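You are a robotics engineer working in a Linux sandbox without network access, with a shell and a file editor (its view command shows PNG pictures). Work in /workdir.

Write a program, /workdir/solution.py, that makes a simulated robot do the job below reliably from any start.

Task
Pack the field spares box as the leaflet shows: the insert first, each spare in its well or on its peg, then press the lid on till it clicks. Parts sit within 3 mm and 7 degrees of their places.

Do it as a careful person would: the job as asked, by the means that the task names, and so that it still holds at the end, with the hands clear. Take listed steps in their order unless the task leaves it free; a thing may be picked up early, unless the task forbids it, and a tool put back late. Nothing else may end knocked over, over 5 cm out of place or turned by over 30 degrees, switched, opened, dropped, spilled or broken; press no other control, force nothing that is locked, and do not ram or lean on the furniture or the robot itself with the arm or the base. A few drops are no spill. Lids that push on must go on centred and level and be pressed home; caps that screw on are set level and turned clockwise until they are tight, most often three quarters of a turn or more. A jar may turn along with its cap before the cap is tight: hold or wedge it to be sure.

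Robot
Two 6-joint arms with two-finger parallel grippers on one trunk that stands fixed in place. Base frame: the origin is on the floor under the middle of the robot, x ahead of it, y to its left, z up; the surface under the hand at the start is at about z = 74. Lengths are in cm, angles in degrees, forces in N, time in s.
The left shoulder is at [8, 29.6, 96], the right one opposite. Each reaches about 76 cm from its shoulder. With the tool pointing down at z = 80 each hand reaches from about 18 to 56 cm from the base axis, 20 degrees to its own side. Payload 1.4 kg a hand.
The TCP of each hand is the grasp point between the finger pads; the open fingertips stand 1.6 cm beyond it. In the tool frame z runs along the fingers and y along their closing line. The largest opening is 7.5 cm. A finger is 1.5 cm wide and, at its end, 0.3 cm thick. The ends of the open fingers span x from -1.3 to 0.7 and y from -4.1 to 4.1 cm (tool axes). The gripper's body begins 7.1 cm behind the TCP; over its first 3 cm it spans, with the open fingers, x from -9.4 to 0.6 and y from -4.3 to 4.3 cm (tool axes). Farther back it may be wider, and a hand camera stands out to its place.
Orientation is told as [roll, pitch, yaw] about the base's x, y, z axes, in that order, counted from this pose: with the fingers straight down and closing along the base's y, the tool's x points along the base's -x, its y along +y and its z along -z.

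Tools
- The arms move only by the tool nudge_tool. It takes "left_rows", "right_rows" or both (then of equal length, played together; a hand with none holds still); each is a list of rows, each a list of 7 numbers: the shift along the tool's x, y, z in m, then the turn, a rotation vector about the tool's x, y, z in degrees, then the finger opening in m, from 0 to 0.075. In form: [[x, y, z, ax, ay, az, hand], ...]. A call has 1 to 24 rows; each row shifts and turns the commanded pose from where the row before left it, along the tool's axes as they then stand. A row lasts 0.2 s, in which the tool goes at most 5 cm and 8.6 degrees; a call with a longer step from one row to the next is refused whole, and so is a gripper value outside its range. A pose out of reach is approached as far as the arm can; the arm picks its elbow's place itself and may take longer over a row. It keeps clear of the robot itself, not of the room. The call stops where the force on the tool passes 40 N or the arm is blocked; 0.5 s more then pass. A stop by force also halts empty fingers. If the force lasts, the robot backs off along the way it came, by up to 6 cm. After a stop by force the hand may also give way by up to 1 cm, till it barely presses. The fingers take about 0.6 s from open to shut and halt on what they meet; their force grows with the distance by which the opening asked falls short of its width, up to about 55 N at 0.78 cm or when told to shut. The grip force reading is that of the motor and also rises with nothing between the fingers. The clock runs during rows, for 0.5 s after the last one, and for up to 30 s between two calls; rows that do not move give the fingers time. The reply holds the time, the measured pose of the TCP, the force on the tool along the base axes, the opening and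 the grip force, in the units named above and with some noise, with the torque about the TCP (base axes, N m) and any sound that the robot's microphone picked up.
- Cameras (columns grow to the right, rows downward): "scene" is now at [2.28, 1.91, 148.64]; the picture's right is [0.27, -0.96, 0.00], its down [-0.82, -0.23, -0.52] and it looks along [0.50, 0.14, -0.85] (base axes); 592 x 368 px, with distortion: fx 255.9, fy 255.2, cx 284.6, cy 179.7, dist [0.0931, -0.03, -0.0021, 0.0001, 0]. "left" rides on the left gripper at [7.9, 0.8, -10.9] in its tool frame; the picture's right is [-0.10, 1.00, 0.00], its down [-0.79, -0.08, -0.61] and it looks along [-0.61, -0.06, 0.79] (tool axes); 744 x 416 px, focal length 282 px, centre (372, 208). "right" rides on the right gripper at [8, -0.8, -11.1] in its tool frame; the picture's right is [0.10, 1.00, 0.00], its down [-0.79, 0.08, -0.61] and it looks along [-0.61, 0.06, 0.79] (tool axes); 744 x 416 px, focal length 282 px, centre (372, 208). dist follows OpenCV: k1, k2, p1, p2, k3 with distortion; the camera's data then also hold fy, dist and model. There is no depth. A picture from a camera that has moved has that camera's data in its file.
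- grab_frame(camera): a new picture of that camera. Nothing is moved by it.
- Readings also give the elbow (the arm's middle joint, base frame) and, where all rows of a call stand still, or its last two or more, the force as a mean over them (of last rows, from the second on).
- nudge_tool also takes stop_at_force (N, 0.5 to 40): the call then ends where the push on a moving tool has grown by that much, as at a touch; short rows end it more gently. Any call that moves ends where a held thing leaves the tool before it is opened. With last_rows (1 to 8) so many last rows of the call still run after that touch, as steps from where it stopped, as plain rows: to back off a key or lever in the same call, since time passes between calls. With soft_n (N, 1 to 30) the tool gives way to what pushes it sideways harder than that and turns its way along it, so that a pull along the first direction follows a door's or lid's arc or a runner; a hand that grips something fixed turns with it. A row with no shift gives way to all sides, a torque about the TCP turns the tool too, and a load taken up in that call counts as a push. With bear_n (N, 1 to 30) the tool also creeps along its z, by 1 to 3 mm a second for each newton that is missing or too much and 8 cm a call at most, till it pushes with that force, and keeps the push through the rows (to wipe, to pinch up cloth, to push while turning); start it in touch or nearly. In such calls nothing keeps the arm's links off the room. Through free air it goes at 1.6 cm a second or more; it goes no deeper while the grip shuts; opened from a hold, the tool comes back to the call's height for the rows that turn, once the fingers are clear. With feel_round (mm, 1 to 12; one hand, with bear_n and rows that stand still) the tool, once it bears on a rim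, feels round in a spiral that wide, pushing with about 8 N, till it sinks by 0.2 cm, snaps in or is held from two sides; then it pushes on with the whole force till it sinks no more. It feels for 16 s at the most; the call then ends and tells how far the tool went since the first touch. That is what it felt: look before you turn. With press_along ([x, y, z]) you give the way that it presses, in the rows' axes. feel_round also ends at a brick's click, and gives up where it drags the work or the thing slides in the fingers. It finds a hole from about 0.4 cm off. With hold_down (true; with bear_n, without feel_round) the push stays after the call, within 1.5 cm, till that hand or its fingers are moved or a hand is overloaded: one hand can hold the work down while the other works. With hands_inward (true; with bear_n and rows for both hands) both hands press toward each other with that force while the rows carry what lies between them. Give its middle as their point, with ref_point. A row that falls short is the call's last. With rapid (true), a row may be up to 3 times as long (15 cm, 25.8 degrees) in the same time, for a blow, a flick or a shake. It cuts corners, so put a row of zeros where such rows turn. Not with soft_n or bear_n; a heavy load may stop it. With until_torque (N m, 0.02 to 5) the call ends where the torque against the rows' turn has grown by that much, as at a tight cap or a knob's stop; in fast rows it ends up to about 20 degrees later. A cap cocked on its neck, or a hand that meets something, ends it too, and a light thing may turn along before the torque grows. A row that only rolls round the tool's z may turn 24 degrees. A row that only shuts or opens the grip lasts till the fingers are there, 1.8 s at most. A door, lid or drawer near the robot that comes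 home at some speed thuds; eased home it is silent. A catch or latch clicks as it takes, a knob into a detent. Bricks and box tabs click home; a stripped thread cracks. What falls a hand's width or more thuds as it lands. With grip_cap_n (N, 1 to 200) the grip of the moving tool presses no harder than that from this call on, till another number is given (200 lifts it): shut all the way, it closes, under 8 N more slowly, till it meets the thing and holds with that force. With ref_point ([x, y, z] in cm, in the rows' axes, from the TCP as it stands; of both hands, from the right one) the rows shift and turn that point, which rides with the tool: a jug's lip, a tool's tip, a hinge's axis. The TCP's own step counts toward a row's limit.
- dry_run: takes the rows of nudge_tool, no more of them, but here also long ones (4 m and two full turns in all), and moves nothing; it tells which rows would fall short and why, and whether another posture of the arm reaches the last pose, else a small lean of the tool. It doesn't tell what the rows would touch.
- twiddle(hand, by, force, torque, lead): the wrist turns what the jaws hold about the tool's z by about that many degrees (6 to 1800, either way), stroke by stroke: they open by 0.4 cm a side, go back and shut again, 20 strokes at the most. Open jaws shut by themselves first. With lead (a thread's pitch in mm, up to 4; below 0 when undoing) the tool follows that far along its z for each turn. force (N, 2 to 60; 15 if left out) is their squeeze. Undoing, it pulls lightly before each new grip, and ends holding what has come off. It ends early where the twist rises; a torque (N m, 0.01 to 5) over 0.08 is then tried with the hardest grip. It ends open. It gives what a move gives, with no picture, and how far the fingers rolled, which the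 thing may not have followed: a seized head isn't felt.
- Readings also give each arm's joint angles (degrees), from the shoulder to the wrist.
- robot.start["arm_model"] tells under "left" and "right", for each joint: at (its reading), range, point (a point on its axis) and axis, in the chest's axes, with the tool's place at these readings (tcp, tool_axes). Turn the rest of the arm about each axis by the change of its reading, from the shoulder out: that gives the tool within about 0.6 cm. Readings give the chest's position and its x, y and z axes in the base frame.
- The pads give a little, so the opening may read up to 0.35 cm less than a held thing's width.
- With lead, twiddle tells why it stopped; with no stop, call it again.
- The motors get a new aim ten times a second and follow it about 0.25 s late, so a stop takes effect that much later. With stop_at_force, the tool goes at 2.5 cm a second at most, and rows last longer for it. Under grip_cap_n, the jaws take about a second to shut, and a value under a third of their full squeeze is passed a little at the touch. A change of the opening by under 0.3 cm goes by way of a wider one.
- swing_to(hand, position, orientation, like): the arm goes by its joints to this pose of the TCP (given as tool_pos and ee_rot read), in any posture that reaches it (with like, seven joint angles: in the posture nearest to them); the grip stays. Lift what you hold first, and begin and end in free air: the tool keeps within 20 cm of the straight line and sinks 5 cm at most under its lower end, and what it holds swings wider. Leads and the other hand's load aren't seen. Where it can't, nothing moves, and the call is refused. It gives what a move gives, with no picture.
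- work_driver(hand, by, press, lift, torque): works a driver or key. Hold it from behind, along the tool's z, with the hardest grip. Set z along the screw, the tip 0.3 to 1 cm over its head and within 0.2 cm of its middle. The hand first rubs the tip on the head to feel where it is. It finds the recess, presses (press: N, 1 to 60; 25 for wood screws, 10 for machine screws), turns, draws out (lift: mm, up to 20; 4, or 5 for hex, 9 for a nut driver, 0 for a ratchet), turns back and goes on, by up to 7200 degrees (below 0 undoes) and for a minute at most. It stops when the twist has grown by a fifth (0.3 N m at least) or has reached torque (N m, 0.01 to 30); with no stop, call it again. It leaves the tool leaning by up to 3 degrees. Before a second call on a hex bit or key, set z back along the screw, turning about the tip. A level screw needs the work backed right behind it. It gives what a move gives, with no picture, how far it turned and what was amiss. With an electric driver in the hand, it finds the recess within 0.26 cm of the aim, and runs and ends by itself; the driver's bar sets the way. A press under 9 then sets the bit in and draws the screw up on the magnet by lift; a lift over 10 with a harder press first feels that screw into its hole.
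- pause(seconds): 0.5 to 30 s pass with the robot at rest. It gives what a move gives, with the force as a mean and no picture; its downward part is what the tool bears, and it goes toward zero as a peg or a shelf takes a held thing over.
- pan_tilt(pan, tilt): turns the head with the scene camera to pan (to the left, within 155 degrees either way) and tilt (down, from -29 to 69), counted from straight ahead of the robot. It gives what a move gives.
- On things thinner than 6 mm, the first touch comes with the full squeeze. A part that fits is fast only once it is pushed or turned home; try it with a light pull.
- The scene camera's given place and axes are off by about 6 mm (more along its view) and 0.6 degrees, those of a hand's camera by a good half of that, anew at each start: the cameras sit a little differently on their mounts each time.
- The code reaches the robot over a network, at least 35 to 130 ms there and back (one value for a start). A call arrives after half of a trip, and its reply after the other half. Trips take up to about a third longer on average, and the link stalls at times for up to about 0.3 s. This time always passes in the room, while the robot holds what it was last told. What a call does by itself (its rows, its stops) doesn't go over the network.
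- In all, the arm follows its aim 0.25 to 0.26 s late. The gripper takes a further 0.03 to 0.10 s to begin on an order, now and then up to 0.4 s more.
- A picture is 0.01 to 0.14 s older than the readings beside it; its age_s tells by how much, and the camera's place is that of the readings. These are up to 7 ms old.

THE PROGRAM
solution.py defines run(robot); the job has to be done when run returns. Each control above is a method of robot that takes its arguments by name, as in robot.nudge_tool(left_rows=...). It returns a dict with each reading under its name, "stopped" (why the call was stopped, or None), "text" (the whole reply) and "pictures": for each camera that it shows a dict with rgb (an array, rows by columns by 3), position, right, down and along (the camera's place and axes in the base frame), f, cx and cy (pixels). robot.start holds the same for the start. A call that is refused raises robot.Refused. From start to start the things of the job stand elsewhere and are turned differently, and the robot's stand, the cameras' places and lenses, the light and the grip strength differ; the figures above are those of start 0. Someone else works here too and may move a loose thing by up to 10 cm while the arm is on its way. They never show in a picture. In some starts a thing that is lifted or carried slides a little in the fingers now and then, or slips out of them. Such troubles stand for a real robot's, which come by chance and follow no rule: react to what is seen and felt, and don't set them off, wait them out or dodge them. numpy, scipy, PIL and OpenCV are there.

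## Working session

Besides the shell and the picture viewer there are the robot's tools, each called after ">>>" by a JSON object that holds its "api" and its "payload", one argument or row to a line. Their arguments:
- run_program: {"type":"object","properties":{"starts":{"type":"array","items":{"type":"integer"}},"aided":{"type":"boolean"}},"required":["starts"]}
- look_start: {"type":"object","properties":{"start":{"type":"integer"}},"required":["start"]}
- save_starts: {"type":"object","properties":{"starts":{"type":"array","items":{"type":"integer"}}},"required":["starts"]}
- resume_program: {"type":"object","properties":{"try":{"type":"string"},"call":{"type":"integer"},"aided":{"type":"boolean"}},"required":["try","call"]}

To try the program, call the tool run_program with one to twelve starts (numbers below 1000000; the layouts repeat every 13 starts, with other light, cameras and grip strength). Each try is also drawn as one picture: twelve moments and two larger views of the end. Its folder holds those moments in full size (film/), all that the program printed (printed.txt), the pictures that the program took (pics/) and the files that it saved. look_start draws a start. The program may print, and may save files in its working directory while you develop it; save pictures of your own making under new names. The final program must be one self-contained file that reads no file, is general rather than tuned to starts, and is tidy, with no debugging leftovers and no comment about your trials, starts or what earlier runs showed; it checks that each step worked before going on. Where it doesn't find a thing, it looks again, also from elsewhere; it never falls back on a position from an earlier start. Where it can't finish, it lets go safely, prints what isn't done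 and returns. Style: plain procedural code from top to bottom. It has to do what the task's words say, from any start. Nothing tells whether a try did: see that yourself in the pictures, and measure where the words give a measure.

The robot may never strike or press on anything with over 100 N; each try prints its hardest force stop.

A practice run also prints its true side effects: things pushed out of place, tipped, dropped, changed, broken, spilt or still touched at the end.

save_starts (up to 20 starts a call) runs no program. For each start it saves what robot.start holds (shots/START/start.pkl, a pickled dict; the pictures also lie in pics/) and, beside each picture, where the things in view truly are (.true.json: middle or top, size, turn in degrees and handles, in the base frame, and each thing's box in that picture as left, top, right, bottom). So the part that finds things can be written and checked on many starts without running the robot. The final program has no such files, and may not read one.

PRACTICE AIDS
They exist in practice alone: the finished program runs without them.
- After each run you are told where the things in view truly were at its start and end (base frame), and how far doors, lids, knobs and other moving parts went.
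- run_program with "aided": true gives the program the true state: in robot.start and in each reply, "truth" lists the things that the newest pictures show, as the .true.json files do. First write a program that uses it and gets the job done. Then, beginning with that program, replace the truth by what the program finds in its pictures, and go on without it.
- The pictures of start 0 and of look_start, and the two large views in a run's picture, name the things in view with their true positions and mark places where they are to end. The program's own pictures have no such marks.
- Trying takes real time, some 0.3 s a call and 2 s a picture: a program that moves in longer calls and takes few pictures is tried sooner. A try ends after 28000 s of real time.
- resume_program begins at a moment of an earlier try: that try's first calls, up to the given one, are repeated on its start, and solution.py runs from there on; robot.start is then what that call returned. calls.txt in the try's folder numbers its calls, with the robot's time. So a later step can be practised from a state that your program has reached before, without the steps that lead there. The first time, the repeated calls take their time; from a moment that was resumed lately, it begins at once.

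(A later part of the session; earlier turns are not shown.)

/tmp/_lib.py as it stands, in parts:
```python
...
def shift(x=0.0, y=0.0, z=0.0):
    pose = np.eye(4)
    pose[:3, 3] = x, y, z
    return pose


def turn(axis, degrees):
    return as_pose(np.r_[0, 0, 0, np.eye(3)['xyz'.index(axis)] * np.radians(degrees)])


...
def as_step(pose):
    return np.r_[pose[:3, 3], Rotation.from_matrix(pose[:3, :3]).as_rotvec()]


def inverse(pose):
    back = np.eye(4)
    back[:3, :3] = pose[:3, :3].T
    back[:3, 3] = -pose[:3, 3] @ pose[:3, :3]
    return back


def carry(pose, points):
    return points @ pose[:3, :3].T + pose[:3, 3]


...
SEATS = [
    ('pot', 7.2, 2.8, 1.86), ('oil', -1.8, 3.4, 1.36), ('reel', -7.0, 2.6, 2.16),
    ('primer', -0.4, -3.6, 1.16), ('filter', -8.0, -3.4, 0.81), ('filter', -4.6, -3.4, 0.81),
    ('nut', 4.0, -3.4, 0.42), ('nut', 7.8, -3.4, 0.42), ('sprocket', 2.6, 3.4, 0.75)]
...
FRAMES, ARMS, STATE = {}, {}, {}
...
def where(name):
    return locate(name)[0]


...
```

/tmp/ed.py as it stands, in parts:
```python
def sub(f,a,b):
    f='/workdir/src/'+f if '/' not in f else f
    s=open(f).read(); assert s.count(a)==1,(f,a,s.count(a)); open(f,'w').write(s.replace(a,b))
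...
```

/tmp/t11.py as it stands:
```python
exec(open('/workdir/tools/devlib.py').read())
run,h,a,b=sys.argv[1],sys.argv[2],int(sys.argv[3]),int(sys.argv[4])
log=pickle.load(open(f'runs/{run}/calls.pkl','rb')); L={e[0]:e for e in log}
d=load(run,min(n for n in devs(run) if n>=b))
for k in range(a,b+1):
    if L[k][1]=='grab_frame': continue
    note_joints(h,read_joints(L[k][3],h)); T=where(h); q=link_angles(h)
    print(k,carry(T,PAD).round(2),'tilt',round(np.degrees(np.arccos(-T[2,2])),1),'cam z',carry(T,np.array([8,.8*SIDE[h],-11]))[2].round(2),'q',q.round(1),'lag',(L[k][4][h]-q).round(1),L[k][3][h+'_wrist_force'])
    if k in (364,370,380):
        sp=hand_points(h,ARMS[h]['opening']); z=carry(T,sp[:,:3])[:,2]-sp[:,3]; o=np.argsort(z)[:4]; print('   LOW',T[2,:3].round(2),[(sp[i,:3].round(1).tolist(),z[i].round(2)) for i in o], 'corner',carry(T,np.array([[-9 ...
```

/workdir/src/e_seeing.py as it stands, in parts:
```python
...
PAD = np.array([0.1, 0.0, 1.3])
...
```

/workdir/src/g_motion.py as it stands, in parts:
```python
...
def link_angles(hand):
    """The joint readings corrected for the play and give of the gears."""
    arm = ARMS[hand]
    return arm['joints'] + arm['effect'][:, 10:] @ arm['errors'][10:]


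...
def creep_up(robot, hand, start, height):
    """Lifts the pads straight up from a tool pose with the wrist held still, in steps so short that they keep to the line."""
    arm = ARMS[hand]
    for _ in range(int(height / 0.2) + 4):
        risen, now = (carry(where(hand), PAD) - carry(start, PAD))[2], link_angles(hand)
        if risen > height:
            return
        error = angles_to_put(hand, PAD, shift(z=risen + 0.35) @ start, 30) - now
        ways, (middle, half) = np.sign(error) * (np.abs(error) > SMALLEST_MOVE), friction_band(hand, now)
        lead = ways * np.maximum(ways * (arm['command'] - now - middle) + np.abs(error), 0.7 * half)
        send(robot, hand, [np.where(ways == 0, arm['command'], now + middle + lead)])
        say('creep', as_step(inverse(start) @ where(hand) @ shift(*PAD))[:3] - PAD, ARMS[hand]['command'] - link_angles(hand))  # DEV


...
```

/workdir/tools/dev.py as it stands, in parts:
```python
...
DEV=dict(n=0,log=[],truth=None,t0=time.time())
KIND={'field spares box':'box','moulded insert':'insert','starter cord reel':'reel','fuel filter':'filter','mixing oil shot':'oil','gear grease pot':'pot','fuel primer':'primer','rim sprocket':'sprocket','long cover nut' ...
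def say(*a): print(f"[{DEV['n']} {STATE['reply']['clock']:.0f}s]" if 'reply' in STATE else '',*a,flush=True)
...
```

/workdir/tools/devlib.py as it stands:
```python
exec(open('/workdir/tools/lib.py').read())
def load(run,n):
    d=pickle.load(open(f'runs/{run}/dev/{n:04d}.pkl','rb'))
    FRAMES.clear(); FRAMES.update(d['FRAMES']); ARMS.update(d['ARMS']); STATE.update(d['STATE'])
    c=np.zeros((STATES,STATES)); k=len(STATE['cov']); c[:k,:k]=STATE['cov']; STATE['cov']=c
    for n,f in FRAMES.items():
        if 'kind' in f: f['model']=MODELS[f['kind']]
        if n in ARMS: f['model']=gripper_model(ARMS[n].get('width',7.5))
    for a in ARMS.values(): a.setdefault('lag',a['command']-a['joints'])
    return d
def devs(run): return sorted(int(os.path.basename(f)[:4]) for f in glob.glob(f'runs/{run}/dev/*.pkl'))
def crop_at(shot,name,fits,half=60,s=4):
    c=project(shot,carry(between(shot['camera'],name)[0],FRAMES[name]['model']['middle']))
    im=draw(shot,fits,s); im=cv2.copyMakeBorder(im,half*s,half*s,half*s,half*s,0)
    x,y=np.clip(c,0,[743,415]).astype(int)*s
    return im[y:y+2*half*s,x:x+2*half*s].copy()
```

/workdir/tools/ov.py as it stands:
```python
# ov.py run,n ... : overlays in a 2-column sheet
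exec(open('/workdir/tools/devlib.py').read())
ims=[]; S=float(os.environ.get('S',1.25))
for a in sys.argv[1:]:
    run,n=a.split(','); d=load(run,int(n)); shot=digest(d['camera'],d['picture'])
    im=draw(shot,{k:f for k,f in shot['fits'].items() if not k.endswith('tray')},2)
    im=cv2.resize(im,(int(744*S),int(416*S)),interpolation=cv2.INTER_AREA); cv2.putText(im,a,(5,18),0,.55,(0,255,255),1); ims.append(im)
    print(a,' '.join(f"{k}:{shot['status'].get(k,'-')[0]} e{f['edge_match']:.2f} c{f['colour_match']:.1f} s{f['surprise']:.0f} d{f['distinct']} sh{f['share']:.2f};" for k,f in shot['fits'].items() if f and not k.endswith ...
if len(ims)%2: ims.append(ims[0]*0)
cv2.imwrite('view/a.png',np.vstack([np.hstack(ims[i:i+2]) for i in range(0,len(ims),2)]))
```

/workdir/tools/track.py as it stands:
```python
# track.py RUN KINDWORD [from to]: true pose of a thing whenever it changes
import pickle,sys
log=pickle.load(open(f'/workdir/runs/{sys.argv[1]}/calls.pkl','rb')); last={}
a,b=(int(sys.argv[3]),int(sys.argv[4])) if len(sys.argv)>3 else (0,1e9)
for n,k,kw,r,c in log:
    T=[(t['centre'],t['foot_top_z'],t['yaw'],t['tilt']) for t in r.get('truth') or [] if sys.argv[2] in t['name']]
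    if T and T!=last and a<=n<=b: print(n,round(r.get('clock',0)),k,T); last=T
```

```bash
cd /workdir; grep -v "look\|CHECK" runs/025_start1/printed.txt | cut -c1-210 | head -60; head -3 runs/025_start1/printed.txt
```

```text
[321 423s] oil False 12.07682095952771
[321 423s] ===== oil left -8 0 cost 14.3 open 3.5 [56.37 11.18 74.85] -> insert [56.26 11.29 74.72]
[346 456s] grasp [-0.26 -0.18  0.15 -0.48  0.05  1.9 ] true [55.9, 11.7] z74.7 yaw-150.0 tilt0 | est [56.34 11.23 74.92] yaw31.4 tilt11.0
[347 457s] gripped 2.5 2.55 21.1
[350 461s] lifted [-0.93  1.98 -0.2   2.98  1.15  2.58] true [54.8, 12.0] z82.7 yaw-153.0 tilt1 | est [55.24 11.68 82.95] yaw31.8 tilt8.4
[381 491s] inched miss 0.76 [ 1.75  0.27  5.45 -0.08 -0.04  0.17] lag [-0.24  0.18 -0.3   0.1  -0.42 -0.26] 
[382 491s] lined miss 1.00 [ 2.11  0.55  5.78 -0.03  0.03  0.13] lag [-0.16  0.22 -0.34  0.03 -0.44 -0.22] 
[389 498s] inched miss 0.57 [ 1.88 -0.96  5.73 -0.15 -0.04  0.02] lag [ 0.24  0.21 -0.33  0.14 -0.34 -0.24] 
[390 498s] lined miss 0.96 [ 2.01  0.53  5.53 -0.03  0.03  0.12] lag [ 0.31  0.26 -0.37  0.06 -0.38 -0.2 ] 
[396 503s] inched miss 0.53 [ 2.4  -0.07  5.35 -0.08 -0.04  0.1 ] lag [-0.27  0.15 -0.2   0.08 -0.36 -0.22] 
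[397 503s] lined miss 0.29 [ 1.94 -0.17  5.48 -0.05  0.01  0.03] lag [-0.25  0.19 -0.27  0.   -0.39 -0.17] 
[404 510s] dipped miss 0.96 [-0.44 -0.13 -3.33  0.11  0.73  0.05] lag [-0.32  2.1  -0.23  0.26 -0.41 -0.24] F [-1.9, 0.1, 1.0] 
[410 514s] pushed  [ 0.27 -0.33  2.2   0.03  0.54 -0.11] lag [ 0.08  2.89  0.47 -1.89  0.06  0.22] F [-2.9, 1.9, 4.0] true [56.0, 11.9] z74.6 yaw-125.0 tilt8 | est [56.28 11.28 74.91] yaw60.7 tilt0.6
[410 514s] release 2.0
[413 518s] creep [ 0.17 -0.03 -0.06] [-0.49 -1.47  0.26  0.37  0.03  0.01]
[414 519s] creep [ 0.14 -0.03 -0.07] [-0.63 -2.16  0.83  0.35  0.04  0.05]
[415 520s] creep [ 0.03 -0.07 -0.3 ] [-0.57 -2.5   1.17  0.32  0.14  0.09]
[416 521s] creep [ 0.05 -0.05 -0.61] [-0.57 -2.59  1.25  0.32  0.12  0.09]
[417 522s] creep [ 0.09 -0.07 -0.93] [-0.55 -2.65  1.31  0.33  0.14  0.07]
[418 522s] creep [ 0.04  0.14 -1.37] [ 0.47 -2.19  0.59  0.33  0.15  0.09]
[419 523s] creep [ 0.09  0.18 -1.37] [ 0.54 -2.36 -0.7   0.34  0.14  0.09]
[420 524s] creep [ 0.2  -0.03 -1.59] [ 0.55 -2.48 -0.7   0.32  0.14  0.08]
[421 525s] creep [ 0.41 -0.47 -2.33] [ 0.51 -2.33  0.39  0.33  0.13  0.06]
[423 526s] rests [ 0.02 -0.16 -0.08  0.37 -0.2   3.94] true [55.9, 11.7] z74.7 yaw-125.0 tilt0 | est [56.24 11.34 74.69] yaw60.8 tilt0.7
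[423 526s] ===== reel left 36 0 cost 6.8 open 6.4 [46.   25.96 73.98] -> insert [61.47 11.86 74.69]
Setback with the reel: it is not where it was
[444 563s] FOUND reel 1.42 true [38.6, 31.2] z74.0 yaw79.0 tilt0 | est [39.04 30.89 73.97] yaw0.3 tilt0.0
[444 563s] ===== reel left 30 0 cost 7.2 open 6.4 [39.04 30.89 73.97] -> insert [61.47 11.87 74.68]
[454 578s] grasp [-0.44  0.62 -0.14 -0.36 -0.43 -0.97] true [38.6, 31.2] z74.0 yaw79.0 tilt0 | est [39.04 30.9  73.98] yaw3.6 tilt0.1
[455 581s] gripped 4.12 4.2 21.0
[458 584s] lifted [-0.44 -0.02 -0.13 -0.06  0.64 -1.04] true [38.8, 31.2] z83.4 yaw79.0 tilt1 | est [39.24 30.94 83.44] yaw3.7 tilt0.6
[492 623s] inched miss 0.58 [ 1.17 -0.75  2.7   0.21 -0.18 -0.45] lag [ 0.1   0.38 -0.04 -0.17 -0.45 -0.28] 
[493 623s] lined miss 0.47 [ 1.38 -0.59  3.09  0.23 -0.38 -0.37] lag [ 0.09  0.38 -0.02 -0.15 -0.42 -0.3 ] 
[497 627s] dipped miss 0.76 [-0.56  0.84 -3.04  0.45  0.25 -0.31] lag [ 0.16  1.77 -0.03 -0.17 -0.48 -0.27] F [-2.8, 0.8, 1.3] 
[500 629s] pushed  [-0.04 -0.32 -0.2   0.25  0.1  -0.45] lag [-0.01  2.1   0.37 -1.14  0.18  0.06] F [-3.8, 0.9, 4.1] true [61.1, 12.3] z74.7 yaw41.0 tilt0 | est [61.46 11.92 74.75] yaw-34.9 tilt0.3
[500 629s] release 0.7000000000000002
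[503 633s] creep [ 0.11 -0.15  0.08] [ 0.15 -0.56 -0.29  0.31 -0.06  0.04]
[504 634s] creep [ 0.09 -0.18  0.09] [-0.49 -0.92 -0.27  0.31 -0.06  0.05]
[505 635s] creep [ 0.06 -0.15  0.06] [-0.61 -1.26 -0.25  0.33 -0.08  0.06]
[506 636s] creep [ 0.08 -0.08  0.05] [-0.65 -1.67  0.33  0.35 -0.08  0.05]
[507 636s] creep [ 0.09 -0.05  0.02] [-0.66 -2.08  0.45  0.33 -0.08  0.06]
[508 637s] creep [ 0.14  0.04 -0.01] [-0.55 -2.51  0.57  0.31 -0.09  0.02]
[509 638s] creep [ 0.19  0.13 -0.08] [ 0.44 -2.84  0.57  0.31 -0.07  0.02]
[510 639s] creep [-0.19  0.22 -0.44] [ 0.65 -2.69  0.54  0.33 -0.08  0.02]
[511 640s] creep [-0.64  0.16 -0.75] [ 0.69 -2.85  1.08  0.31 -0.06  0.02]
[512 641s] creep [-0.93  0.1  -1.34] [ 0.66 -2.64  1.26  0.29 -0.04  0.05]
[516 645s] rests [ 0.   -0.12 -0.13 -0.1   0.18  0.82] true [61.1, 12.3] z74.7 yaw41.0 tilt0 | est [61.49 11.88 74.76] yaw-32.2 tilt0.0
[321 423s] look left lef:70/1 box:109/5 ins:99/5 pot:89/3 oil:88/5 fil:78/4 pri:96/0 spr:109/3 nut:89/0 nut:89/5
[321 423s] oil False 12.07682095952771
[321 423s] ===== oil left -8 0 cost 14.3 open 3.5 [56.37 11.18 74.85] -> insert [56.26 11.29 74.72]
```

```bash
cd /workdir && cat > /tmp/e.py <<'EOF'
exec(open('/tmp/ed.py').read())
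sub('g_motion.py',"int(height / 0.2) + 4","int(height / 0.25) + 8")
sub('g_motion.py',"np.abs(error), 0.7 * half)","np.abs(error), 0.85 * half)")
sub('g_motion.py',"""        say('creep', as_step(inverse(start) @ where(hand) @ shift(*PAD))[:3] - PAD, ARMS[hand]['command'] - link_angles(hand))  # DEV
""","""        say('creep', f"{(carry(where(hand), PAD) - carry(start, PAD)) @ start[:3, 1]:.2f} {risen:.2f}")  # DEV
""")
EOF
python3 /tmp/e.py; cat >> tools/dev.py <<'EOF'
_check_contents=check_contents
def check_contents(robot):
    _check_contents(robot)
    T=[t for t in DEV['truth'] or [] if t['name'] in KIND]; ins=[t for t in T if t['name']=='moulded insert']
    if ins:
        I=inverse(shift(*ins[0]['centre'][:2],ins[0]['foot_top_z'][0])@turn('z',ins[0]['yaw'])); o=[]
        for t in T:
            k=KIND[t['name']]
            if k in('box','insert','lid'): o.append(f"{k} z{t['foot_top_z'][0]} t{t['tilt']}"); continue
            p=carry(I,np.r_[t['centre'][:2],t['foot_top_z'][0]]); e=min(np.hypot(p[0]-s[1],p[1]-s[2]) for s in SEATS if s[0]==k)
            o.append(f"{k} {e*10:.1f}mm z{p[2]:.1f} t{t['tilt']}")
        say('CONTENTS',', '.join(o))
EOF
tools/mk.sh tools/dev.py; rm -rf /tmp/src_026; cp -r src /tmp/src_026; cat tools/sum.py
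```

```text
2034 solution.py
import sys,re
for run in sys.argv[1:]:
    print('##',run); cur=None; rows=[]
    for l in open(f'/workdir/runs/{run}/printed.txt'):
        m=re.match(r'\[(\d+) (\d+)s\] (\S+)(.*)',l)
        if m and m[3]=='=====':
            t=re.match(r' (.*?) (left|right) (-?\d+) (\d+) cost (\S+) open \S+ \[\s*(\S+)\s+(\S+)\s+\S+\s*\] -> (\w+)',m[4])
            cur=dict(h=f"{m[1]:>4} {t[1]} {t[2][0]}{t[3]} c{t[5]} ({float(t[6]):.0f},{float(t[7]):.0f})>{t[8][:3]}",n=int(m[1]),l=0,d=0,x=[]); rows.append(cur)
        elif cur is None:
            if not m: print(l.strip()[:150])
        elif m and m[3]=='lined': cur['l']+=1
        elif m and m[3]=='dipped': cur['d']+=1
        elif m and m[3]=='gripped': cur['h']+=' w'+m[4].split()[0]
        elif m and m[3]=='TEXT': cur['x'].append(re.sub(r'; the commanded pose.*','',m[4].replace('None','').strip())[:70])
        elif m and m[3]=='FOUND': cur['x'].append('FOUND'+' '.join(m[4].split()[:3]))
        elif not m: cur['x'].append(re.sub(r'Setback with the [^:]*:','!!',l.strip())[:90])
        if m: last=int(m[1])
    for a,b in zip(rows,rows[1:]+[dict(n=last)]): print(a['h'],f"calls {b['n']-a['n']}",f"L{a['l']} D{a['d']}" if a['l'] else '',' | '.join(a['x']))
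```

>>> {"api": "run_program", "payload": {
  "starts": [24,20],
  "aided": true
}}

```text
start 24: the program ran to its end; ended at 1809 s after 1430 calls; force stops 0; side effects: none; picture: runs/026_start24/film.png
truly, at the start (base frame, cm): field spares box middle [40.7, 14.0, 76.9], turned 102.0 degrees; moulded insert middle [50.2, 39.7, 76.4], turned -86.0 degrees; starter cord reel middle [48.5, -28.1, 75.5], turned -76.0 degrees; fuel filter middle [69.6, 2.8, 75.8], turned -65.0 degrees; fuel filter middle [58.1, 16.8, 75.8], turned 54.0 degrees; mixing oil shot middle [59.3, 6.5, 76.0], turned -39.0 degrees; gear grease pot middle [52.9, -13.1, 76.0], turned 104.0 degrees; fuel primer middle [71.5, -14.1, 75.5], turned -51.0 degrees; rim sprocket middle [51.7, -7.4, 75.0], turned -70.0 degrees; long cover nut middle [38.8, -21.2, 74.8], turned -25.0 degrees; long cover nut middle [39.6, -14.5, 74.8], turned -164.0 degrees; spares box lid middle [64.1, 40.6, 75.7], turned -86.0 degrees; picking tray middle [54.5, -12.5, 74.6], turned -90.0 degrees
truly, at the end (base frame, cm): field spares box middle [40.7, 13.5, 76.9], turned 100.0 degrees; spares box lid middle [40.7, 13.5, 80.6], turned -79.0 degrees; orange t-shirt middle [53.1, 62.4, 77.6], its own corners (two of the hem, then the upper outer ends) [[45.3, 67.0, 74.6], [62.2, 67.7, 74.7], [58.3, 63.7, 74.6], [50.5, 61.8, 74.5]], the middle of its top edge [62.0, 58.9, 75.7], 18% lying open; red hand towel middle [23.4, 85.7, 76.2], its own corners [[29.5, 98.9, 74.7], [19.3, 99.0, 74.7], [18.4, 72.8, 74.7], [29.3, 72.8, 74.7]], 36% lying open; lid tray middle [57.2, 40.2, 74.6], turned -86.0 degrees; cloth basket middle [28.5, 85.8, 76.0], turned -180.0 degrees; yellow duster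 middle [33.3, 85.8, 75.4], its own corners [[38.9, 97.6, 74.5], [28.2, 97.6, 76.0], [27.0, 74.5, 76.0], [38.4, 74.3, 74.5]], 38% lying open; t-shirt basket middle [53.0, 71.2, 77.0], turned 180.0 degrees
primer 0.7mm z0.3 t0, sprocket 0.3mm z1.5 t0, nut 0.8mm z1.5 t0, nut 0.7mm z1.5 t0, lid z74.4 t0
[1349 1711s] ===== lid left 36 90 cost 4.7 open 7.5 [64.83 39.31 74.37] -> box [41.05 12.46 79.19]
[1352 1716s] look left lef:80/0 lid:108/6
[1354 1720s] look left lef:90/0 lid:99/8
[1360 1725s] look left lef:90/0 lid:99/3
[1364 1729s] grasp [-0.65 -0.45 -0.49  0.01 -0.09  0.03] true [64.1, 40.6] z74.4 yaw-86.0 tilt0 | est [64.82 39.3  74.37] yaw93.1 tilt0.1
[1365 1731s] gripped 5.94 6.0 57.2
[1369 1736s] look left lid:89/0
[1369 1736s] lifted [ 0.09  0.41 -0.77  0.16  0.07 -0.25] true [63.3, 40.4] z81.6 yaw-86.0 tilt3 | est [64.01 39.12 82.09] yaw92.7 tilt3.0
[1369 1736s] CHECKPOINT held
[1372 1742s] look left lid:98/0
[1374 1745s] look left lid:97/3
[1377 1750s] look left lid:97/0
[1383 1756s] inched miss 1.06 [1.82 0.05 3.45 0.1  0.06 0.15] lag [-0.16 -0.34 -0.07 -0.9   0.77  0.32] 
[1384 1756s] look left box:103/10 lid:86/0
[1384 1756s] lined miss 0.23 [ 1.14 -0.84  3.74  0.11  0.1  -0.04] lag [-0.15 -0.34 -0.09 -0.87  0.78  0.33] 
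[1384 1756s] CHECKPOINT hover
[1394 1765s] dipped miss 2.18 [-0.63 -1.09 -3.58  0.54  0.76 -0.03] lag [-0.39  2.25 -0.01 -0.58  0.69  0.12] F [-2.7, 2.3, 5.1] 
[1394 1765s] release 1.5
[1397 1769s] creep 0.04 -0.00
[1398 1770s] creep -0.02 0.01
[1399 1770s] creep -0.27 0.14
[1401 1772s] look left lef:90/0 lid:98/4
[1401 1772s] rests [ 0.05 -0.03  1.31  0.38  0.06  0.12] true [40.7, 13.5] z79.3 yaw-79.0 tilt0 | est [41.08 12.51 79.32] yaw100.1 tilt0.1
[1401 1772s] CHECKPOINT done
[1404 1776s] look left lef:70/0 lid:109/4
[1406 1778s] look left lef:70/0 lid:98/3
[1417 1789s] press 6 [0.3, 0.2, 4.6] [-0.11  0.11 -0.46] [-0.03  1.38  0.79 -0.32 -0.33 -0.15]
[1418 1790s] press 9 [0.3, -0.1, 7.2] [-0.09  0.18 -0.45] [ 0.11  2.24  1.2  -0.46 -0.35 -0.11]
[1419 1792s] press 12 [0.2, 0.7, 8.6] [-0.14  0.11 -0.46] [-0.13  2.98  1.73 -0.68 -0.48 -0.07]
[1420 1793s] press 15 [-0.2, -0.9, 11.7] [-0.16  0.09 -0.44] [-0.07  3.81  2.2  -0.85 -0.69 -0.02]
[1421 1794s] press 18 [1.5, -0.8, 14.4] [-0.16  0.12 -0.46] [ 0.02  4.53  2.7  -1.04 -0.82 -0.  ]
[1422 1796s] press 21 [0.0, -0.3, 18.3] [-0.18  0.11 -0.45] [-0.04  5.41  3.1  -1.18 -0.92  0.03]
[1423 1796s] TEXT None ['heard: snap']
[1423 1797s] press 24 [0.5, -0.4, 19.6] [-0.17  0.15 -0.56] [ 0.05  5.99  3.62 -1.29 -1.05  0.08]
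[1424 1798s] press 27 [-0.7, -0.3, 23.4] [-0.22  0.1  -0.56] [-0.12  6.94  4.09 -1.66 -1.22  0.07]
[1427 1801s] look left lef:70/0 lid:109/9
The lid has clicked home.

start 20: the program ran to its end; ended at 1235 s after 1019 calls; force stops 0; side effects: none; picture: runs/026_start20/film.png
truly, at the start (base frame, cm): field spares box middle [54.8, 23.4, 76.9], turned 163.0 degrees; moulded insert middle [50.1, 46.5, 76.4], turned -90.0 degrees; starter cord reel middle [50.7, -0.1, 75.9], turned 113.0 degrees; fuel filter middle [70.5, 6.1, 75.8], turned -133.0 degrees; fuel filter middle [26.4, -16.5, 75.8], turned -172.0 degrees; mixing oil shot middle [60.8, -15.0, 76.4], turned -102.0 degrees; gear grease pot middle [43.4, -26.4, 75.6], turned 169.0 degrees; fuel primer middle [67.7, -3.1, 75.5], turned 134.0 degrees; rim sprocket middle [36.0, -11.7, 74.6], turned 21.0 degrees; long cover nut middle [43.8, 7.1, 74.8], turned -108.0 degrees; long cover nut middle [39.3, 13.6, 74.8], turned 110.0 degrees; spares box lid middle [64.0, 46.4, 75.7], turned -90.0 degrees; picking tray middle [54.5, -7.5, 74.6], turned -90.0 degrees; lid tray middle [57.1, 46.4, 74.6], turned -90.0 degrees
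truly, at the end (base frame, cm): field spares box middle [54.9, 23.3, 76.9], turned 163.0 degrees; spares box lid middle [54.9, 23.3, 80.6], turned -17.0 degrees; lid tray middle [57.1, 46.5, 74.6], turned -90.0 degrees; orange t-shirt middle [53.1, 67.4, 77.6], its own corners (two of the hem, then the upper outer ends) [[45.3, 72.0, 74.6], [62.2, 72.7, 74.7], [58.3, 68.7, 74.6], [50.5, 66.8, 74.5]], the middle of its top edge [61.9, 64.0, 75.7], 18% lying open
, sprocket 1.4mm z1.5 t0, nut 0.7mm z1.5 t0, nut 1.3mm z1.5 t0, lid z74.4 t0
[920 1128s] ===== lid left 36 90 cost 6.1 open 7.5 [65.02 46.25 74.37] -> box [55.8  23.26 79.21]
[923 1133s] look left lef:80/0 box:99/3 lid:99/14
[925 1136s] look left lef:80/0 box:90/4 lid:99/3
[930 1140s] look left lef:80/0 lid:89/2
[935 1145s] grasp [-0.57 -0.32 -0.26  0.11 -0.17  0.06] true [64.0, 46.4] z74.4 yaw-90.0 tilt0 | est [65.01 46.25 74.37] yaw89.4 tilt0.1
[936 1146s] gripped 5.92 6.0 57.4
[939 1149s] look left lid:89/0
[939 1149s] lifted [-0.08 -0.12 -0.38  0.02 -0.05 -0.36] true [63.8, 46.4] z82.1 yaw-90.0 tilt1 | est [64.93 46.14 82.24] yaw88.9 tilt0.6
[939 1149s] CHECKPOINT held
[943 1157s] look left lid:89/1 oil:99/0
[945 1160s] look left lid:89/1 pot:99/3 oil:89/11
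[949 1165s] look left box:93/1 lid:99/1
[959 1174s] inched miss 0.30 [ 2.22 -0.73  6.79  0.05 -0.36 -0.07] lag [ 0.29 -1.27 -0.56 -0.19  0.88 -0.22] 
[960 1174s] look left box:101/2 lid:99/1
[960 1174s] lined miss 0.45 [ 2.11 -1.03  7.23  0.02 -0.33 -0.05] lag [ 0.28 -1.27 -0.57 -0.2   0.91 -0.24] 
[960 1174s] CHECKPOINT hover
[971 1183s] dipped miss 2.01 [ 0.7   0.43 -3.75  0.44  0.62 -0.02] lag [ 0.33  2.65 -0.27 -0.01  0.78 -0.19] F [-1.3, 0.4, 2.6] 
[971 1183s] release 1.5
[974 1186s] creep 0.16 0.04
[975 1187s] creep 0.03 -0.11
[976 1188s] creep -0.03 0.06
[977 1189s] creep -0.01 0.72
[978 1190s] creep -0.09 0.73
[979 1190s] creep 0.03 0.98
[980 1190s] look left lef:80/0 lid:99/2
[980 1190s] rests [-0.02  0.05  1.1  -0.25  0.19 -0.  ] true [54.9, 23.3] z79.3 yaw-17.0 tilt0 | est [55.77 23.2  79.32] yaw162.4 tilt0.2
[980 1190s] CHECKPOINT done
[983 1196s] look left lef:70/0 lid:109/2
[987 1200s] look left lef:70/0 lid:109/1
[1008 1219s] press 6 [2.6, -0.3, 6.7] [ 0.24 -0.01 -0.46] [-0.01  1.48  1.55  1.23 -0.08  0.29]
[1009 1220s] press 9 [-0.7, 0.2, 7.4] [ 0.23 -0.01 -0.49] [ 0.03  2.59  1.93  1.9  -0.04  0.2 ]
[1010 1221s] press 12 [1.6, 0.2, 10.4] [ 0.24 -0.02 -0.48] [-0.03  3.65  2.59  2.45 -0.19  0.26]
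[1011 1222s] press 15 [4.2, -0.1, 14.5] [ 0.25 -0.13 -0.5 ] [-0.15  4.63  3.24  3.07 -0.22  0.27]
[1012 1223s] press 18 [2.3, 0.2, 17.3] [ 0.26  0.02 -0.55] [ 0.19  5.67  3.75  3.69 -0.19  0.31]
[1013 1223s] TEXT None ['heard: snap']
[1013 1225s] press 21 [2.5, -0.4, 19.4] [ 0.19 -0.07 -0.7 ] [-0.12  6.72  4.12  4.45 -0.27  0.18]
[1014 1226s] press 24 [1.4, -0.2, 20.4] [ 0.04 -0.13 -0.82] [-0.11  7.75  4.81  4.68 -0.33  0.25]
[1017 1229s] look left lef:70/0 lid:99/4
The lid has clicked home.
```

```bash
cd /workdir && python3 tools/sum.py 026_start24 026_start20 2>&1 | cut -c1-250; grep -h CONTENTS runs/026_*/printed.txt; cat > tools/creep.py <<'EOF'
import sys,re
for run in sys.argv[1:]:
    out=[]
    for l in open(f'/workdir/runs/{run}/printed.txt'):
        w=l.split()
        if len(w)>3 and w[2]=='=====': name=w[3][:3]
        if len(w)>3 and w[2]=='release': out.append([name,float(w[3])/2,0,0])
        if len(w)>3 and w[2]=='creep' and out: out[-1][2]=max(out[-1][2],abs(float(w[3]))); out[-1][3]+=1
    print(run,' '.join(f"{n}:{m*10:.0f}/{r*10:.1f}({k})" for n,r,m,k in out))
EOF
python3 tools/creep.py 026_start24 026_start20
```

```text
## 026_start24
  34 insert l0 c1.8 (51,38)>box w0.97 calls 59  !! it is not in the fingers as it should be
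  93 insert l8 c2.0 (51,38)>box w0.97 calls 54 L1 D1 
 147 pot r24 c4.7 (53,-14)>Non w3.5 calls 55  
 202 pot l-8 c1.3 (28,5)>ins w3.49 calls 61 L1 D1 
 263 oil l30 c7.1 (60,5)>ins w2.46 calls 68 L2 D1 
 331 reel r24 c7.0 (48,-29)>ins w4.07 calls 244 L15 D4 
 575 primer r53 c7.2 (71,-16)>Non w2.09 calls 50  
 625 primer l24 c1.9 (38,-5)>ins w2.07 calls 64 L1 D1 
 689 filter 1 l30 c4.5 (59,16)>ins w1.37 calls 62 L2 D1 
 751 filter 2 r59 c17.1 (70,1)>Non w1.39 calls 69  
 820 filter 2 l8 c4.3 (28,-9)>ins w1.39 calls 149 L7 D3 
 969 nut 1 r0 c7.0 (39,-22)>Non w1.6 calls 44  
1013 nut 1 l0 c4.2 (28,0)>ins w1.6 calls 85 L2 D1 
1098 nut 2 l30 c5.4 (39,-16)>ins w1.6 calls 75 L1 D1 
1173 sprocket r24 c7.1 (52,-9)>ins w3.16 calls 39  stopped in row 5 (right hand): the held thing left the tool | !! stopped in row 5 (right hand): the held thing left the tool; the commanded pose is now  | FOUNDsprocket 1.45 true
1212 sprocket r30 c6.3 (51,-9)>Non w3.21 calls 35  
1247 sprocket l0 c2.7 (29,10)>ins w3.14 calls 38  stopped in row 3 (left hand): the held thing left the tool | !! stopped in row 3 (left hand): the held thing left the tool; the commanded pose is now t | FOUNDsprocket 1.46 true
1285 sprocket l8 c3.1 (29,11)>ins w3.21 calls 64 L1 D1 
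1349 lid l36 c4.7 (65,39)>box w5.94 calls 78 L1 D1 ['heard: snap'] | The lid has clicked home.
## 026_start20
  23 insert l8 c2.1 (51,46)>box w3.35 calls 51 L1 D1 
  74 pot r0 c4.5 (44,-26)>Non w3.5 calls 48  
 122 pot l-8 c1.5 (28,-0)>ins calls 25  !! it is not where it was | FOUNDpot 1.38 true
 147 pot l0 c2.7 (31,8)>ins w3.5 calls 73 L1 D1 
 220 oil r42 c6.0 (61,-15)>Non w2.45 calls 47  
 267 oil l0 c2.1 (33,11)>ins w2.45 calls 89 L3 D1 
 356 reel l30 c6.7 (51,-0)>ins w4.08 calls 51 L1 D1 
 407 primer r53 c9.6 (68,-3)>Non w2.08 calls 54  
 461 primer l8 c2.4 (38,0)>ins w2.08 calls 89 L4 D1 
 550 filter 1 l51 c11.9 (71,6)>Non w1.4 calls 55  
 605 filter 1 l30 c5.0 (38,-1)>ins w1.38 calls 72 L1 D1 
 677 filter 2 l24 c6.7 (27,-16)>ins w1.38 calls 60 L1 D1 
 737 nut 1 l16 c4.4 (40,14)>ins w1.6 calls 61 L1 D1 
 798 nut 2 l0 c2.9 (44,7)>ins w1.6 calls 52 L1 D1 
 850 sprocket l16 c4.8 (37,-12)>ins w3.15 calls 70 L2 D1 
 920 lid l36 c6.1 (65,46)>box w5.92 calls 97 L1 D1 ['heard: snap'] | The lid has clicked home.
[920 1128s] CONTENTS box z74.0 t0, insert z74.4 t0, reel 0.8mm z0.3 t0, filter 1.3mm z0.3 t0, filter 1.5mm z0.3 t0, oil 1.3mm z0.3 t0, pot 0.3mm z0.3 t0, primer 1.4mm z0.3 t0, sprocket 1.4mm z1.5 t0, nut 0.7mm z1.5 t0, nut 1.3mm z1.5 t0, lid z74.4 t0
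[1349 1711s] CONTENTS box z74.0 t0, insert z74.4 t0, reel 0.6mm z0.3 t0, filter 0.8mm z0.3 t0, filter 0.6mm z0.3 t0, oil 0.7mm z0.3 t0, pot 1.3mm z0.3 t0, primer 0.7mm z0.3 t0, sprocket 0.3mm z1.5 t0, nut 0.8mm z1.5 t0, nut 0.7mm z1.5 t0, lid z74.4 t0
026_start24 ins:2/10.0(5) ins:1/10.0(8) pot:1/10.0(7) pot:1/5.0(8) oil:3/3.5(8) ree:5/3.5(12) pri:1/10.0(2) pri:2/10.0(3) fil:1/5.0(7) fil:2/10.0(6) fil:2/5.0(8) nut:1/10.0(7) nut:1/3.5(5) nut:2/3.5(4) spr:2/10.0(4) spr:1/5.0(4) lid:3/7.5(3)
026_start20 ins:8/10.0(6) pot:1/10.0(7) pot:1/3.5(9) oil:2/10.0(8) oil:4/10.0(8) ree:4/3.5(6) pri:1/10.0(2) pri:3/10.0(3) fil:1/10.0(8) fil:1/8.0(9) fil:1/6.5(8) nut:0/3.5(7) nut:3/3.5(7) spr:1/3.5(4) lid:2/7.5(6)
```

```bash
cd /workdir && awk -F'[][ ]' '{n=$2} n>=34 && n<=93' runs/026_start24/printed.txt | grep -v "creep\|CHECK" | cut -c1-200; python3 tools/track.py 026_start24 insert 40 75; echo;  awk -F'[][ ]' '{n=$2} n>=340 && n<=575' runs/026_start24/printed.txt | grep -v "creep\|CHECK\|inched" | sed 's/  */ /g' | cut -c1-170
```

```text
[34 157s] look left lef:90/0 lid:108/1 oil:89/1 fil:99/2 pri:99/0
[34 157s] FOUND filter 2 1.15 true [69.6, 2.8] z74.0 yaw-65.0 tilt0 | est [69.7  1.3 74. ] yaw-5.1 tilt0.0
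[34 157s] ===== insert left 0 180 cost 1.8 open 3.2 [50.76 38.45 74.38] -> box [40.89 12.86 74.49]
[37 168s] look left lef:70/1 lid:109/2 ins:99/1
[39 170s] look left lef:70/0 lid:109/1 ins:99/1
[41 173s] look left lef:70/2 lid:99/5 ins:99/2
[51 182s] grasp [-0.33 -0.74 -1.06  0.44 -0.08 -0.34] true [50.2, 39.7] z74.4 yaw-86.0 tilt0 | est [50.74 38.44 74.38] yaw-86.9 tilt0.0
[52 184s] gripped 0.97 0.95 57.1
[55 187s] look left lid:109/1 ins:99/1
[55 187s] lifted [ 0.08 -0.12 -0.9  -0.41 -0.05 -0.15] true [50.0, 39.6] z82.6 yaw-86.0 tilt0 | est [50.56 38.33 82.61] yaw-86.7 tilt0.4
[59 196s] look left ins?!:29/0 oil:89/0 fil:89/0 fil:79/0
[60 196s] look left ins?!:29/1 oil:89/0 fil:89/0 fil:89/0
[69 216s] look scene box:89/1 lid:98/1 ins:68/7 ree:89/1 pot:79/1 oil:68/0 fil:57/0 fil:78/0 pri:77/0 spr:108/0 nut:69/0 nut:79/0
[73 229s] look left lid:109/1 ins:99/3
[84 242s] release 2.0
[93 250s] look left lef:70/0 lid:109/8 ins:99/1
[93 250s] rests [0.29 3.41 0.18 0.01 0.   0.53] true [50.6, 39.7] z74.4 yaw-86.0 tilt0 | est [51.1  38.44 74.4 ] yaw-86.3 tilt0.1
[93 250s] ===== insert left 8 180 cost 2.0 open 3.2 [51.1  38.44 74.4 ] -> box [40.9  12.87 74.49]
40 173 nudge_tool [([50.2, 39.7, 76.4], [74.4, 78.4], -86.0, 0)]
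52 184 nudge_tool [([50.3, 39.7, 76.4], [74.4, 78.4], -86.0, 0)]
53 185 nudge_tool [([50.2, 39.7, 80.4], [78.4, 82.5], -86.0, 0)]
54 187 nudge_tool [([50.1, 39.7, 84.6], [82.6, 86.6], -86.0, 0)]
55 0 grab_frame [([50.0, 39.6, 84.6], [82.6, 86.7], -86.0, 0)]
56 193 nudge_tool [([40.8, 18.5, 84.5], [81.7, 87.3], 138.0, 4)]
57 195 nudge_tool [([39.0, 14.5, 83.7], [80.9, 86.4], 102.0, 4)]
58 196 swing_to [([39.1, 14.6, 83.6], [80.9, 86.3], 102.0, 4)]
60 0 grab_frame [([39.0, 14.6, 83.5], [80.8, 86.2], 102.0, 4)]
65 212 nudge_tool [([29.4, 44.3, 91.6], [88.2, 95.0], 179.0, 8)]
66 214 nudge_tool [([21.4, 48.7, 93.1], [89.5, 96.7], -154.0, 9)]
67 215 swing_to [([21.2, 48.7, 93.1], [89.6, 96.7], -154.0, 9)]
70 228 nudge_tool [([47.9, 39.8, 85.5], [83.2, 87.7], -89.0, 1)]
71 228 nudge_tool [([48.3, 39.5, 84.9], [82.7, 87.1], -87.0, 1)]
72 229 swing_to [([48.4, 39.5, 84.7], [82.5, 86.8], -87.0, 1)]
74 233 nudge_tool [([50.1, 39.8, 77.1], [75.0, 79.2], -86.0, 1)]
75 234 nudge_tool [([50.4, 39.8, 77.1], [75.0, 79.2], -86.0, 0)]

[342 561s] look right rig:90/0 ree:89/5 fil:79/1 spr:99/4
[345 565s] look right rig:90/0 ree:87/6 fil:79/1 spr:99/2
[345 565s] grasp [-0.43 -0.07 0.51 -0.26 -0.48 -0.89] true [48.5, -28.1] z74.0 yaw-76.0 tilt0 | est [ 48.21 -29.35 74. ] yaw-1.9 tilt0.1
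[346 568s] gripped 4.07 4.2 21.9
[349 572s] look right ree:98/3 fil:89/0 pri:89/0 spr:99/0
[349 572s] lifted [-1.59 0.07 0.19 -0.01 0.82 -1.96] true [48.3, -28.0] z83.0 yaw-76.0 tilt0 | est [ 48.18 -29.27 83.13] yaw-3.0 tilt0.2
[352 578s] look right box:99/4 lid:109/3 ins:89/7 ree:89/1 fil:89/9
[354 580s] look right box:109/0 lid:109/1 ins:79/3 ree:89/1 fil:89/1
[358 584s] look right box:99/4 lid:109/2 ins:88/1
[373 598s] look right box:99/1 lid:109/1 ins:88/1
[373 598s] lined miss 1.82 [ 3.01 0.39 5.52 -0.19 -0.48 -0.17] lag [ 0.42 0.34 -0.21 0.07 0.29 0.4 ] 
[380 603s] look right box:99/4 lid:109/1 ins:88/1
[380 603s] lined miss 1.76 [ 2.39 -0.08 4.81 -0.29 -0.39 -0.18] lag [-0.2 0.34 -0.84 0.15 0.28 0.37] 
[385 608s] look right box:99/1 lid:109/0 ins:88/1
[385 608s] lined miss 1.85 [ 2.63 -0.03 4.88 -0.29 -0.41 -0.19] lag [-0.22 0.31 -0.81 0.13 0.27 0.32] 
[389 611s] look right box:99/1 lid:109/1 ins:88/0
[389 611s] lined miss 1.96 [ 2.83 0. 4.92 -0.27 -0.44 -0.19] lag [-0.3 0.31 -0.84 0.15 0.27 0.36] 
[398 619s] dipped miss 0.51 [ 0.2 0.38 -0.21 -0.62 0.13 -0.12] lag [-0.5 2.97 -0.46 -0.03 0.37 0.21] F [-5.0, -3.2, 4.3] 
[400 621s] look right box:89/8 lid:99/11 ins:88/6 oil:89/3
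[404 624s] look right box:99/8 lid:99/18 ins:97/1
[404 624s] lined miss 2.48 [ 2.47 -1.04 3.22 -0.67 -0.07 -0.25] lag [ 0.35 -0.55 -0.82 -0.02 0.48 -0.68] 
[420 637s] look right box:99/2 lid:99/7 ins:87/0
[420 637s] lined miss 2.29 [ 2.67 -0.6 3.55 -0.65 -0.19 -0.09] lag [-0.26 -0.58 -0.21 -0.02 0.43 -0.52] 
[423 640s] look right box:99/11 lid:109/4 ins:86/1
[423 640s] lined miss 2.28 [ 2.77 -0.48 3.79 -0.65 -0.2 -0.08] lag [ 0.28 -0.55 -0.19 -0.1 0.42 -0.51] 
[436 651s] look right box:99/2 lid:109/2 ins:97/0
[436 651s] lined miss 1.96 [ 2.39 -0.41 3.68 -0.7 -0.2 -0.01] lag [-0.26 -0.52 -0.17 -0.08 0.38 -0.48] 
[444 658s] dipped miss 0.45 [-0.14 0.29 -0.5 -0.97 0.24 0.15] lag [-0.49 2.87 0.02 -0.12 0.43 -0.58] F [-4.2, -3.4, 4.3] 
[446 660s] look right box:99/0 lid:109/0 ins:88/0 oil:89/2
[454 666s] look right box:99/8 lid:109/0 ins:98/0
[454 666s] lined miss 2.78 [ 3.82 -0.17 5.98 -0.49 -0.41 -0.07] lag [ 0.2 -0.65 -0.08 -0.37 0.41 -0.64] 
[481 690s] look right box:99/1 lid:109/0 ins:88/0
[481 690s] lined miss 2.34 [ 3.45 0.08 6.04 -0.51 -0.49 0.1 ] lag [ 0.17 -0.6 -0.26 -0.36 0.35 -0.51] 
[494 701s] look right box:99/6 lid:109/0 ins:87/0
[494 701s] lined miss 2.06 [ 3.41 0.46 6.26 -0.5 -0.55 0.16] lag [ 0.25 -0.58 0.16 -0.34 0.34 -0.51] 
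[505 711s] look right box:99/2 lid:99/0 ins:88/0
[505 711s] lined miss 1.35 [ 2.8 0.85 6.36 -0.53 -0.57 0.26] lag [-0.29 -0.54 0.13 -0.33 0.29 -0.51] 
[514 719s] dipped miss 1.26 [ 0.03 0.99 -0.81 -0.96 0.09 0.43] lag [-0.54 2.81 0.17 -0.2 0.39 -0.63] F [-1.8, -0.9, 6.3] 
[516 721s] look right box:99/1 lid:99/0 ins:98/0 oil:89/2
[535 737s] look right box:99/1 lid:109/0 ins:88/0
[535 737s] lined miss 1.82 [ 2.43 -0.05 5.41 -0.47 -0.58 0.34] lag [-0.29 -0.79 -0.22 0.02 -0.54 -0.58] 
[538 740s] look right box:99/6 lid:109/0 ins:88/0
[538 740s] lined miss 1.64 [ 2.5 0.2 5.54 -0.44 -0.59 0.34] lag [ 0.24 -0.8 -0.19 0.01 -0.52 -0.61] 
[546 746s] look right box:99/5 lid:109/0 ins:88/0
[546 746s] lined miss 0.64 [ 1.77 1.07 5.93 -0.41 -0.64 0.5 ] lag [ 0.22 -0.76 -0.24 0.02 -0.53 -0.56] 
[551 752s] dipped miss 2.61 [-2.45 1.19 -3.11 -1.06 0.17 0.65] lag [-0.04 1.35 -0.22 0.11 -0.47 -0.69] F [-4.0, -2.7, -0.6] 
[558 757s] look right box:89/7 lid:99/5 ins:99/1 oil:88/1
[558 757s] pushed [ 0.56 1.05 0.23 -0.93 0.07 0.56] lag [ 0.12 2.77 1.28 -1.98 0.08 0.22] F [-1.5, -1.7, 7.5] true [39.7, 6.9] z74.7 yaw42.0 tilt1 | est [39.75 5.91 74.71
[558 757s] release 0.7000000000000002
[575 774s] look right rig:80/0 box:109/6 lid:109/1 ins:89/1 ree:99/2 oil:89/0 fil:89/0
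[575 774s] rests [ 0.07 -0.36 0.45 0.43 -0.06 1.33] true [39.4, 6.8] z74.7 yaw39.0 tilt0 | est [39.52 5.64 74.73] yaw116.3 tilt0.4
[575 774s] ===== primer right 53 0 cost 7.2 open 4.3 [ 71.38 -15.62 74. ] -> None [38. -5. 74.]
```

```bash
cd /workdir && export OMP_NUM_THREADS=1; awk -F'[][ ]' '{n=$2} n>=358 && n<=460' runs/026_start24/printed.txt | grep "inched" | sed 's/  */ /g' | cut -c1-170; python3 /tmp/t11.py 026_start24 right 374 389 | grep -v LOW | sed 's/  */ /g'; python3 tools/ov.py 026_start24,55 026_start24,59 026_start24,373 026_start24,558 | cut -c1-330
```

```text
[372 598s] inched miss 0.31 [ 1.74 2.03 6. -0.04 -0.45 -0.07] lag [ 0.24 0.33 -0.1 0.07 0.34 0.29] 
[379 603s] inched miss 0.43 [ 1.71 1.13 5.33 -0.17 -0.4 -0.14] lag [-0.38 0.36 -0.72 0.14 0.32 0.27] 
[384 608s] inched miss 0.29 [ 1.63 1.85 5.44 -0.17 -0.42 -0.13] lag [-0.42 0.31 -0.68 0.14 0.31 0.2 ] 
[388 611s] inched miss 0.43 [ 2.04 1.63 5.47 -0.15 -0.47 -0.07] lag [-0.46 0.31 -0.71 0.15 0.32 0.28] 
[403 624s] inched miss 0.45 [ 1.28 0.69 3.81 -0.49 0.05 -0.22] lag [ 0.16 -0.56 -0.69 -0.01 0.54 -0.82] 
[419 637s] inched miss 0.52 [ 1.65 1.03 3.82 -0.55 -0.17 0.06] lag [-0.45 -0.56 -0.13 -0.03 0.46 -0.6 ] 
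[422 640s] inched miss 0.22 [ 1.19 1.43 4.33 -0.58 -0.19 0.12] lag [ 0.06 -0.55 -0.07 -0.09 0.46 -0.6 ] 
[435 651s] inched miss 0.25 [ 1.44 1.14 4.05 -0.61 -0.2 0.1 ] lag [-0.48 -0.53 -0.08 -0.08 0.41 -0.58] 
[453 666s] inched miss 0.38 [ 1.89 2.19 6.38 -0.39 -0.32 0.13] lag [ 0.02 -0.65 0.02 -0.38 0.47 -0.75] 
374 [39.66 6.34 78.39] tilt 24.5 cam z 86.31 q [ 44.6 54.3 66.1 49.9 65.9 -69. ] lag [ 0.1 0.3 -0.1 0.1 0.4 0.3] [0.4, -0.2, -0.3]
375 [39.65 6.36 78.39] tilt 24.5 cam z 86.31 q [ 44.6 54.3 66.1 49.9 65.9 -69. ] lag [0.1 0.3 0.3 0.1 0.4 0.3] [1.5, 1.2, -0.3]
376 [39.58 6.27 78.28] tilt 24.4 cam z 86.22 q [ 44.6 54.3 66.3 49.9 65.9 -69. ] lag [-0.1 0.3 0.2 0.1 0.3 0.3] [1.8, 1.1, 0.2]
377 [39.78 6.06 78.31] tilt 24.4 cam z 86.24 q [ 44.3 54.3 66.4 49.9 66. -69. ] lag [-0.5 0.4 -1.2 0.1 0.3 0.3] [-1.6, -2.5, -1.5]
378 [39.8 6.11 78.35] tilt 24.4 cam z 86.28 q [ 44.3 54.3 66.3 49.9 66. -69. ] lag [-0.5 0.4 -1.3 0.1 0.3 0.3] [-1.3, -1.4, -0.6]
379 [39.83 6.1 78.34] tilt 24.5 cam z 86.27 q [ 44.3 54.3 66.3 49.8 66. -69. ] lag [-0.4 0.4 -0.7 0.1 0.3 0.3] [0.1, -1.2, -1.4]
381 [39.62 6.3 78.32] tilt 24.5 cam z 86.25 q [ 44.6 54.3 66.3 49.8 66. -68.9] lag [-0. 0.3 -1. 0.1 0.3 0.2] [-2.6, -2.6, -0.9]
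382 [39.83 6.13 78.34] tilt 24.5 cam z 86.26 q [ 44.3 54.3 66.2 49.8 66. -68.9] lag [-0.6 0.3 -0.7 0.1 0.3 0.2] [-0.5, 0.1, 0.1]
383 [39.85 6.11 78.34] tilt 24.5 cam z 86.26 q [ 44.3 54.3 66.2 49.8 66. -69. ] lag [-0.6 0.3 -0.7 0.1 0.3 0.3] [-0.6, -0.4, 0.5]
384 [39.85 6.12 78.34] tilt 24.5 cam z 86.26 q [ 44.3 54.3 66.2 49.8 66. -68.9] lag [-0.5 0.3 -0.7 0.1 0.3 0.2] [1.3, 0.3, -0.3]
386 [39.64 6.31 78.34] tilt 24.5 cam z 86.26 q [ 44.6 54.3 66.2 49.8 66. -68.9] lag [-0. 0.3 -1. 0.1 0.3 0.2] [-1.4, -1.3, -0.4]
387 [39.9 6.09 78.34] tilt 24.5 cam z 86.26 q [ 44.2 54.3 66.2 49.8 66. -69. ] lag [-0.5 0.3 -0.7 0.2 0.3 0.3] [0.9, -0.3, -0.4]
388 [39.9 6.09 78.34] tilt 24.5 cam z 86.26 q [ 44.2 54.3 66.2 49.8 66. -69. ] lag [-0.5 0.3 -0.7 0.2 0.3 0.3] [-0.9, -0.5, 0.1]
026_start24,55 lid:s e0.96 c1.0 s1 d114 sh0.62; insert:s e0.90 c1.0 s1 d216 sh0.56;
026_start24,59 insert:m e0.22 c0.9 s0 d215 sh0.55; oil:s e0.83 c1.0 s0 d54 sh1.00; filter 1:s e0.83 c1.0 s0 d53 sh1.00; filter 2:s e0.74 c0.9 s0 d41 sh1.00;
026_start24,373 box:s e0.92 c1.0 s1 d148 sh0.60; lid:s e0.97 c1.0 s1 d73 sh0.61; insert:s e0.83 c0.8 s1 d83 sh0.30; reel:h e0.89 c0.9 s0 d42 sh0.37; pot:h e0.86 c0.4 s0 d17 sh0.32; oil:h e0.90 c1.0 s1 d18 sh0.24; filter 1:h e0.90 c1.0 s2 d21 sh0.28;
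026_start24,558 box:s e0.76 c1.0 s7 d144 sh0.59; lid:s e0.93 c1.0 s5 d58 sh0.49; insert:s e0.87 c0.9 s1 d68 sh0.23; reel:h e0.96 c0.8 s0 d13 sh0.11; pot:h e0.82 c0.3 s0 d15 sh0.29; oil:s e0.81 c0.8 s1 d46 sh0.73;
```

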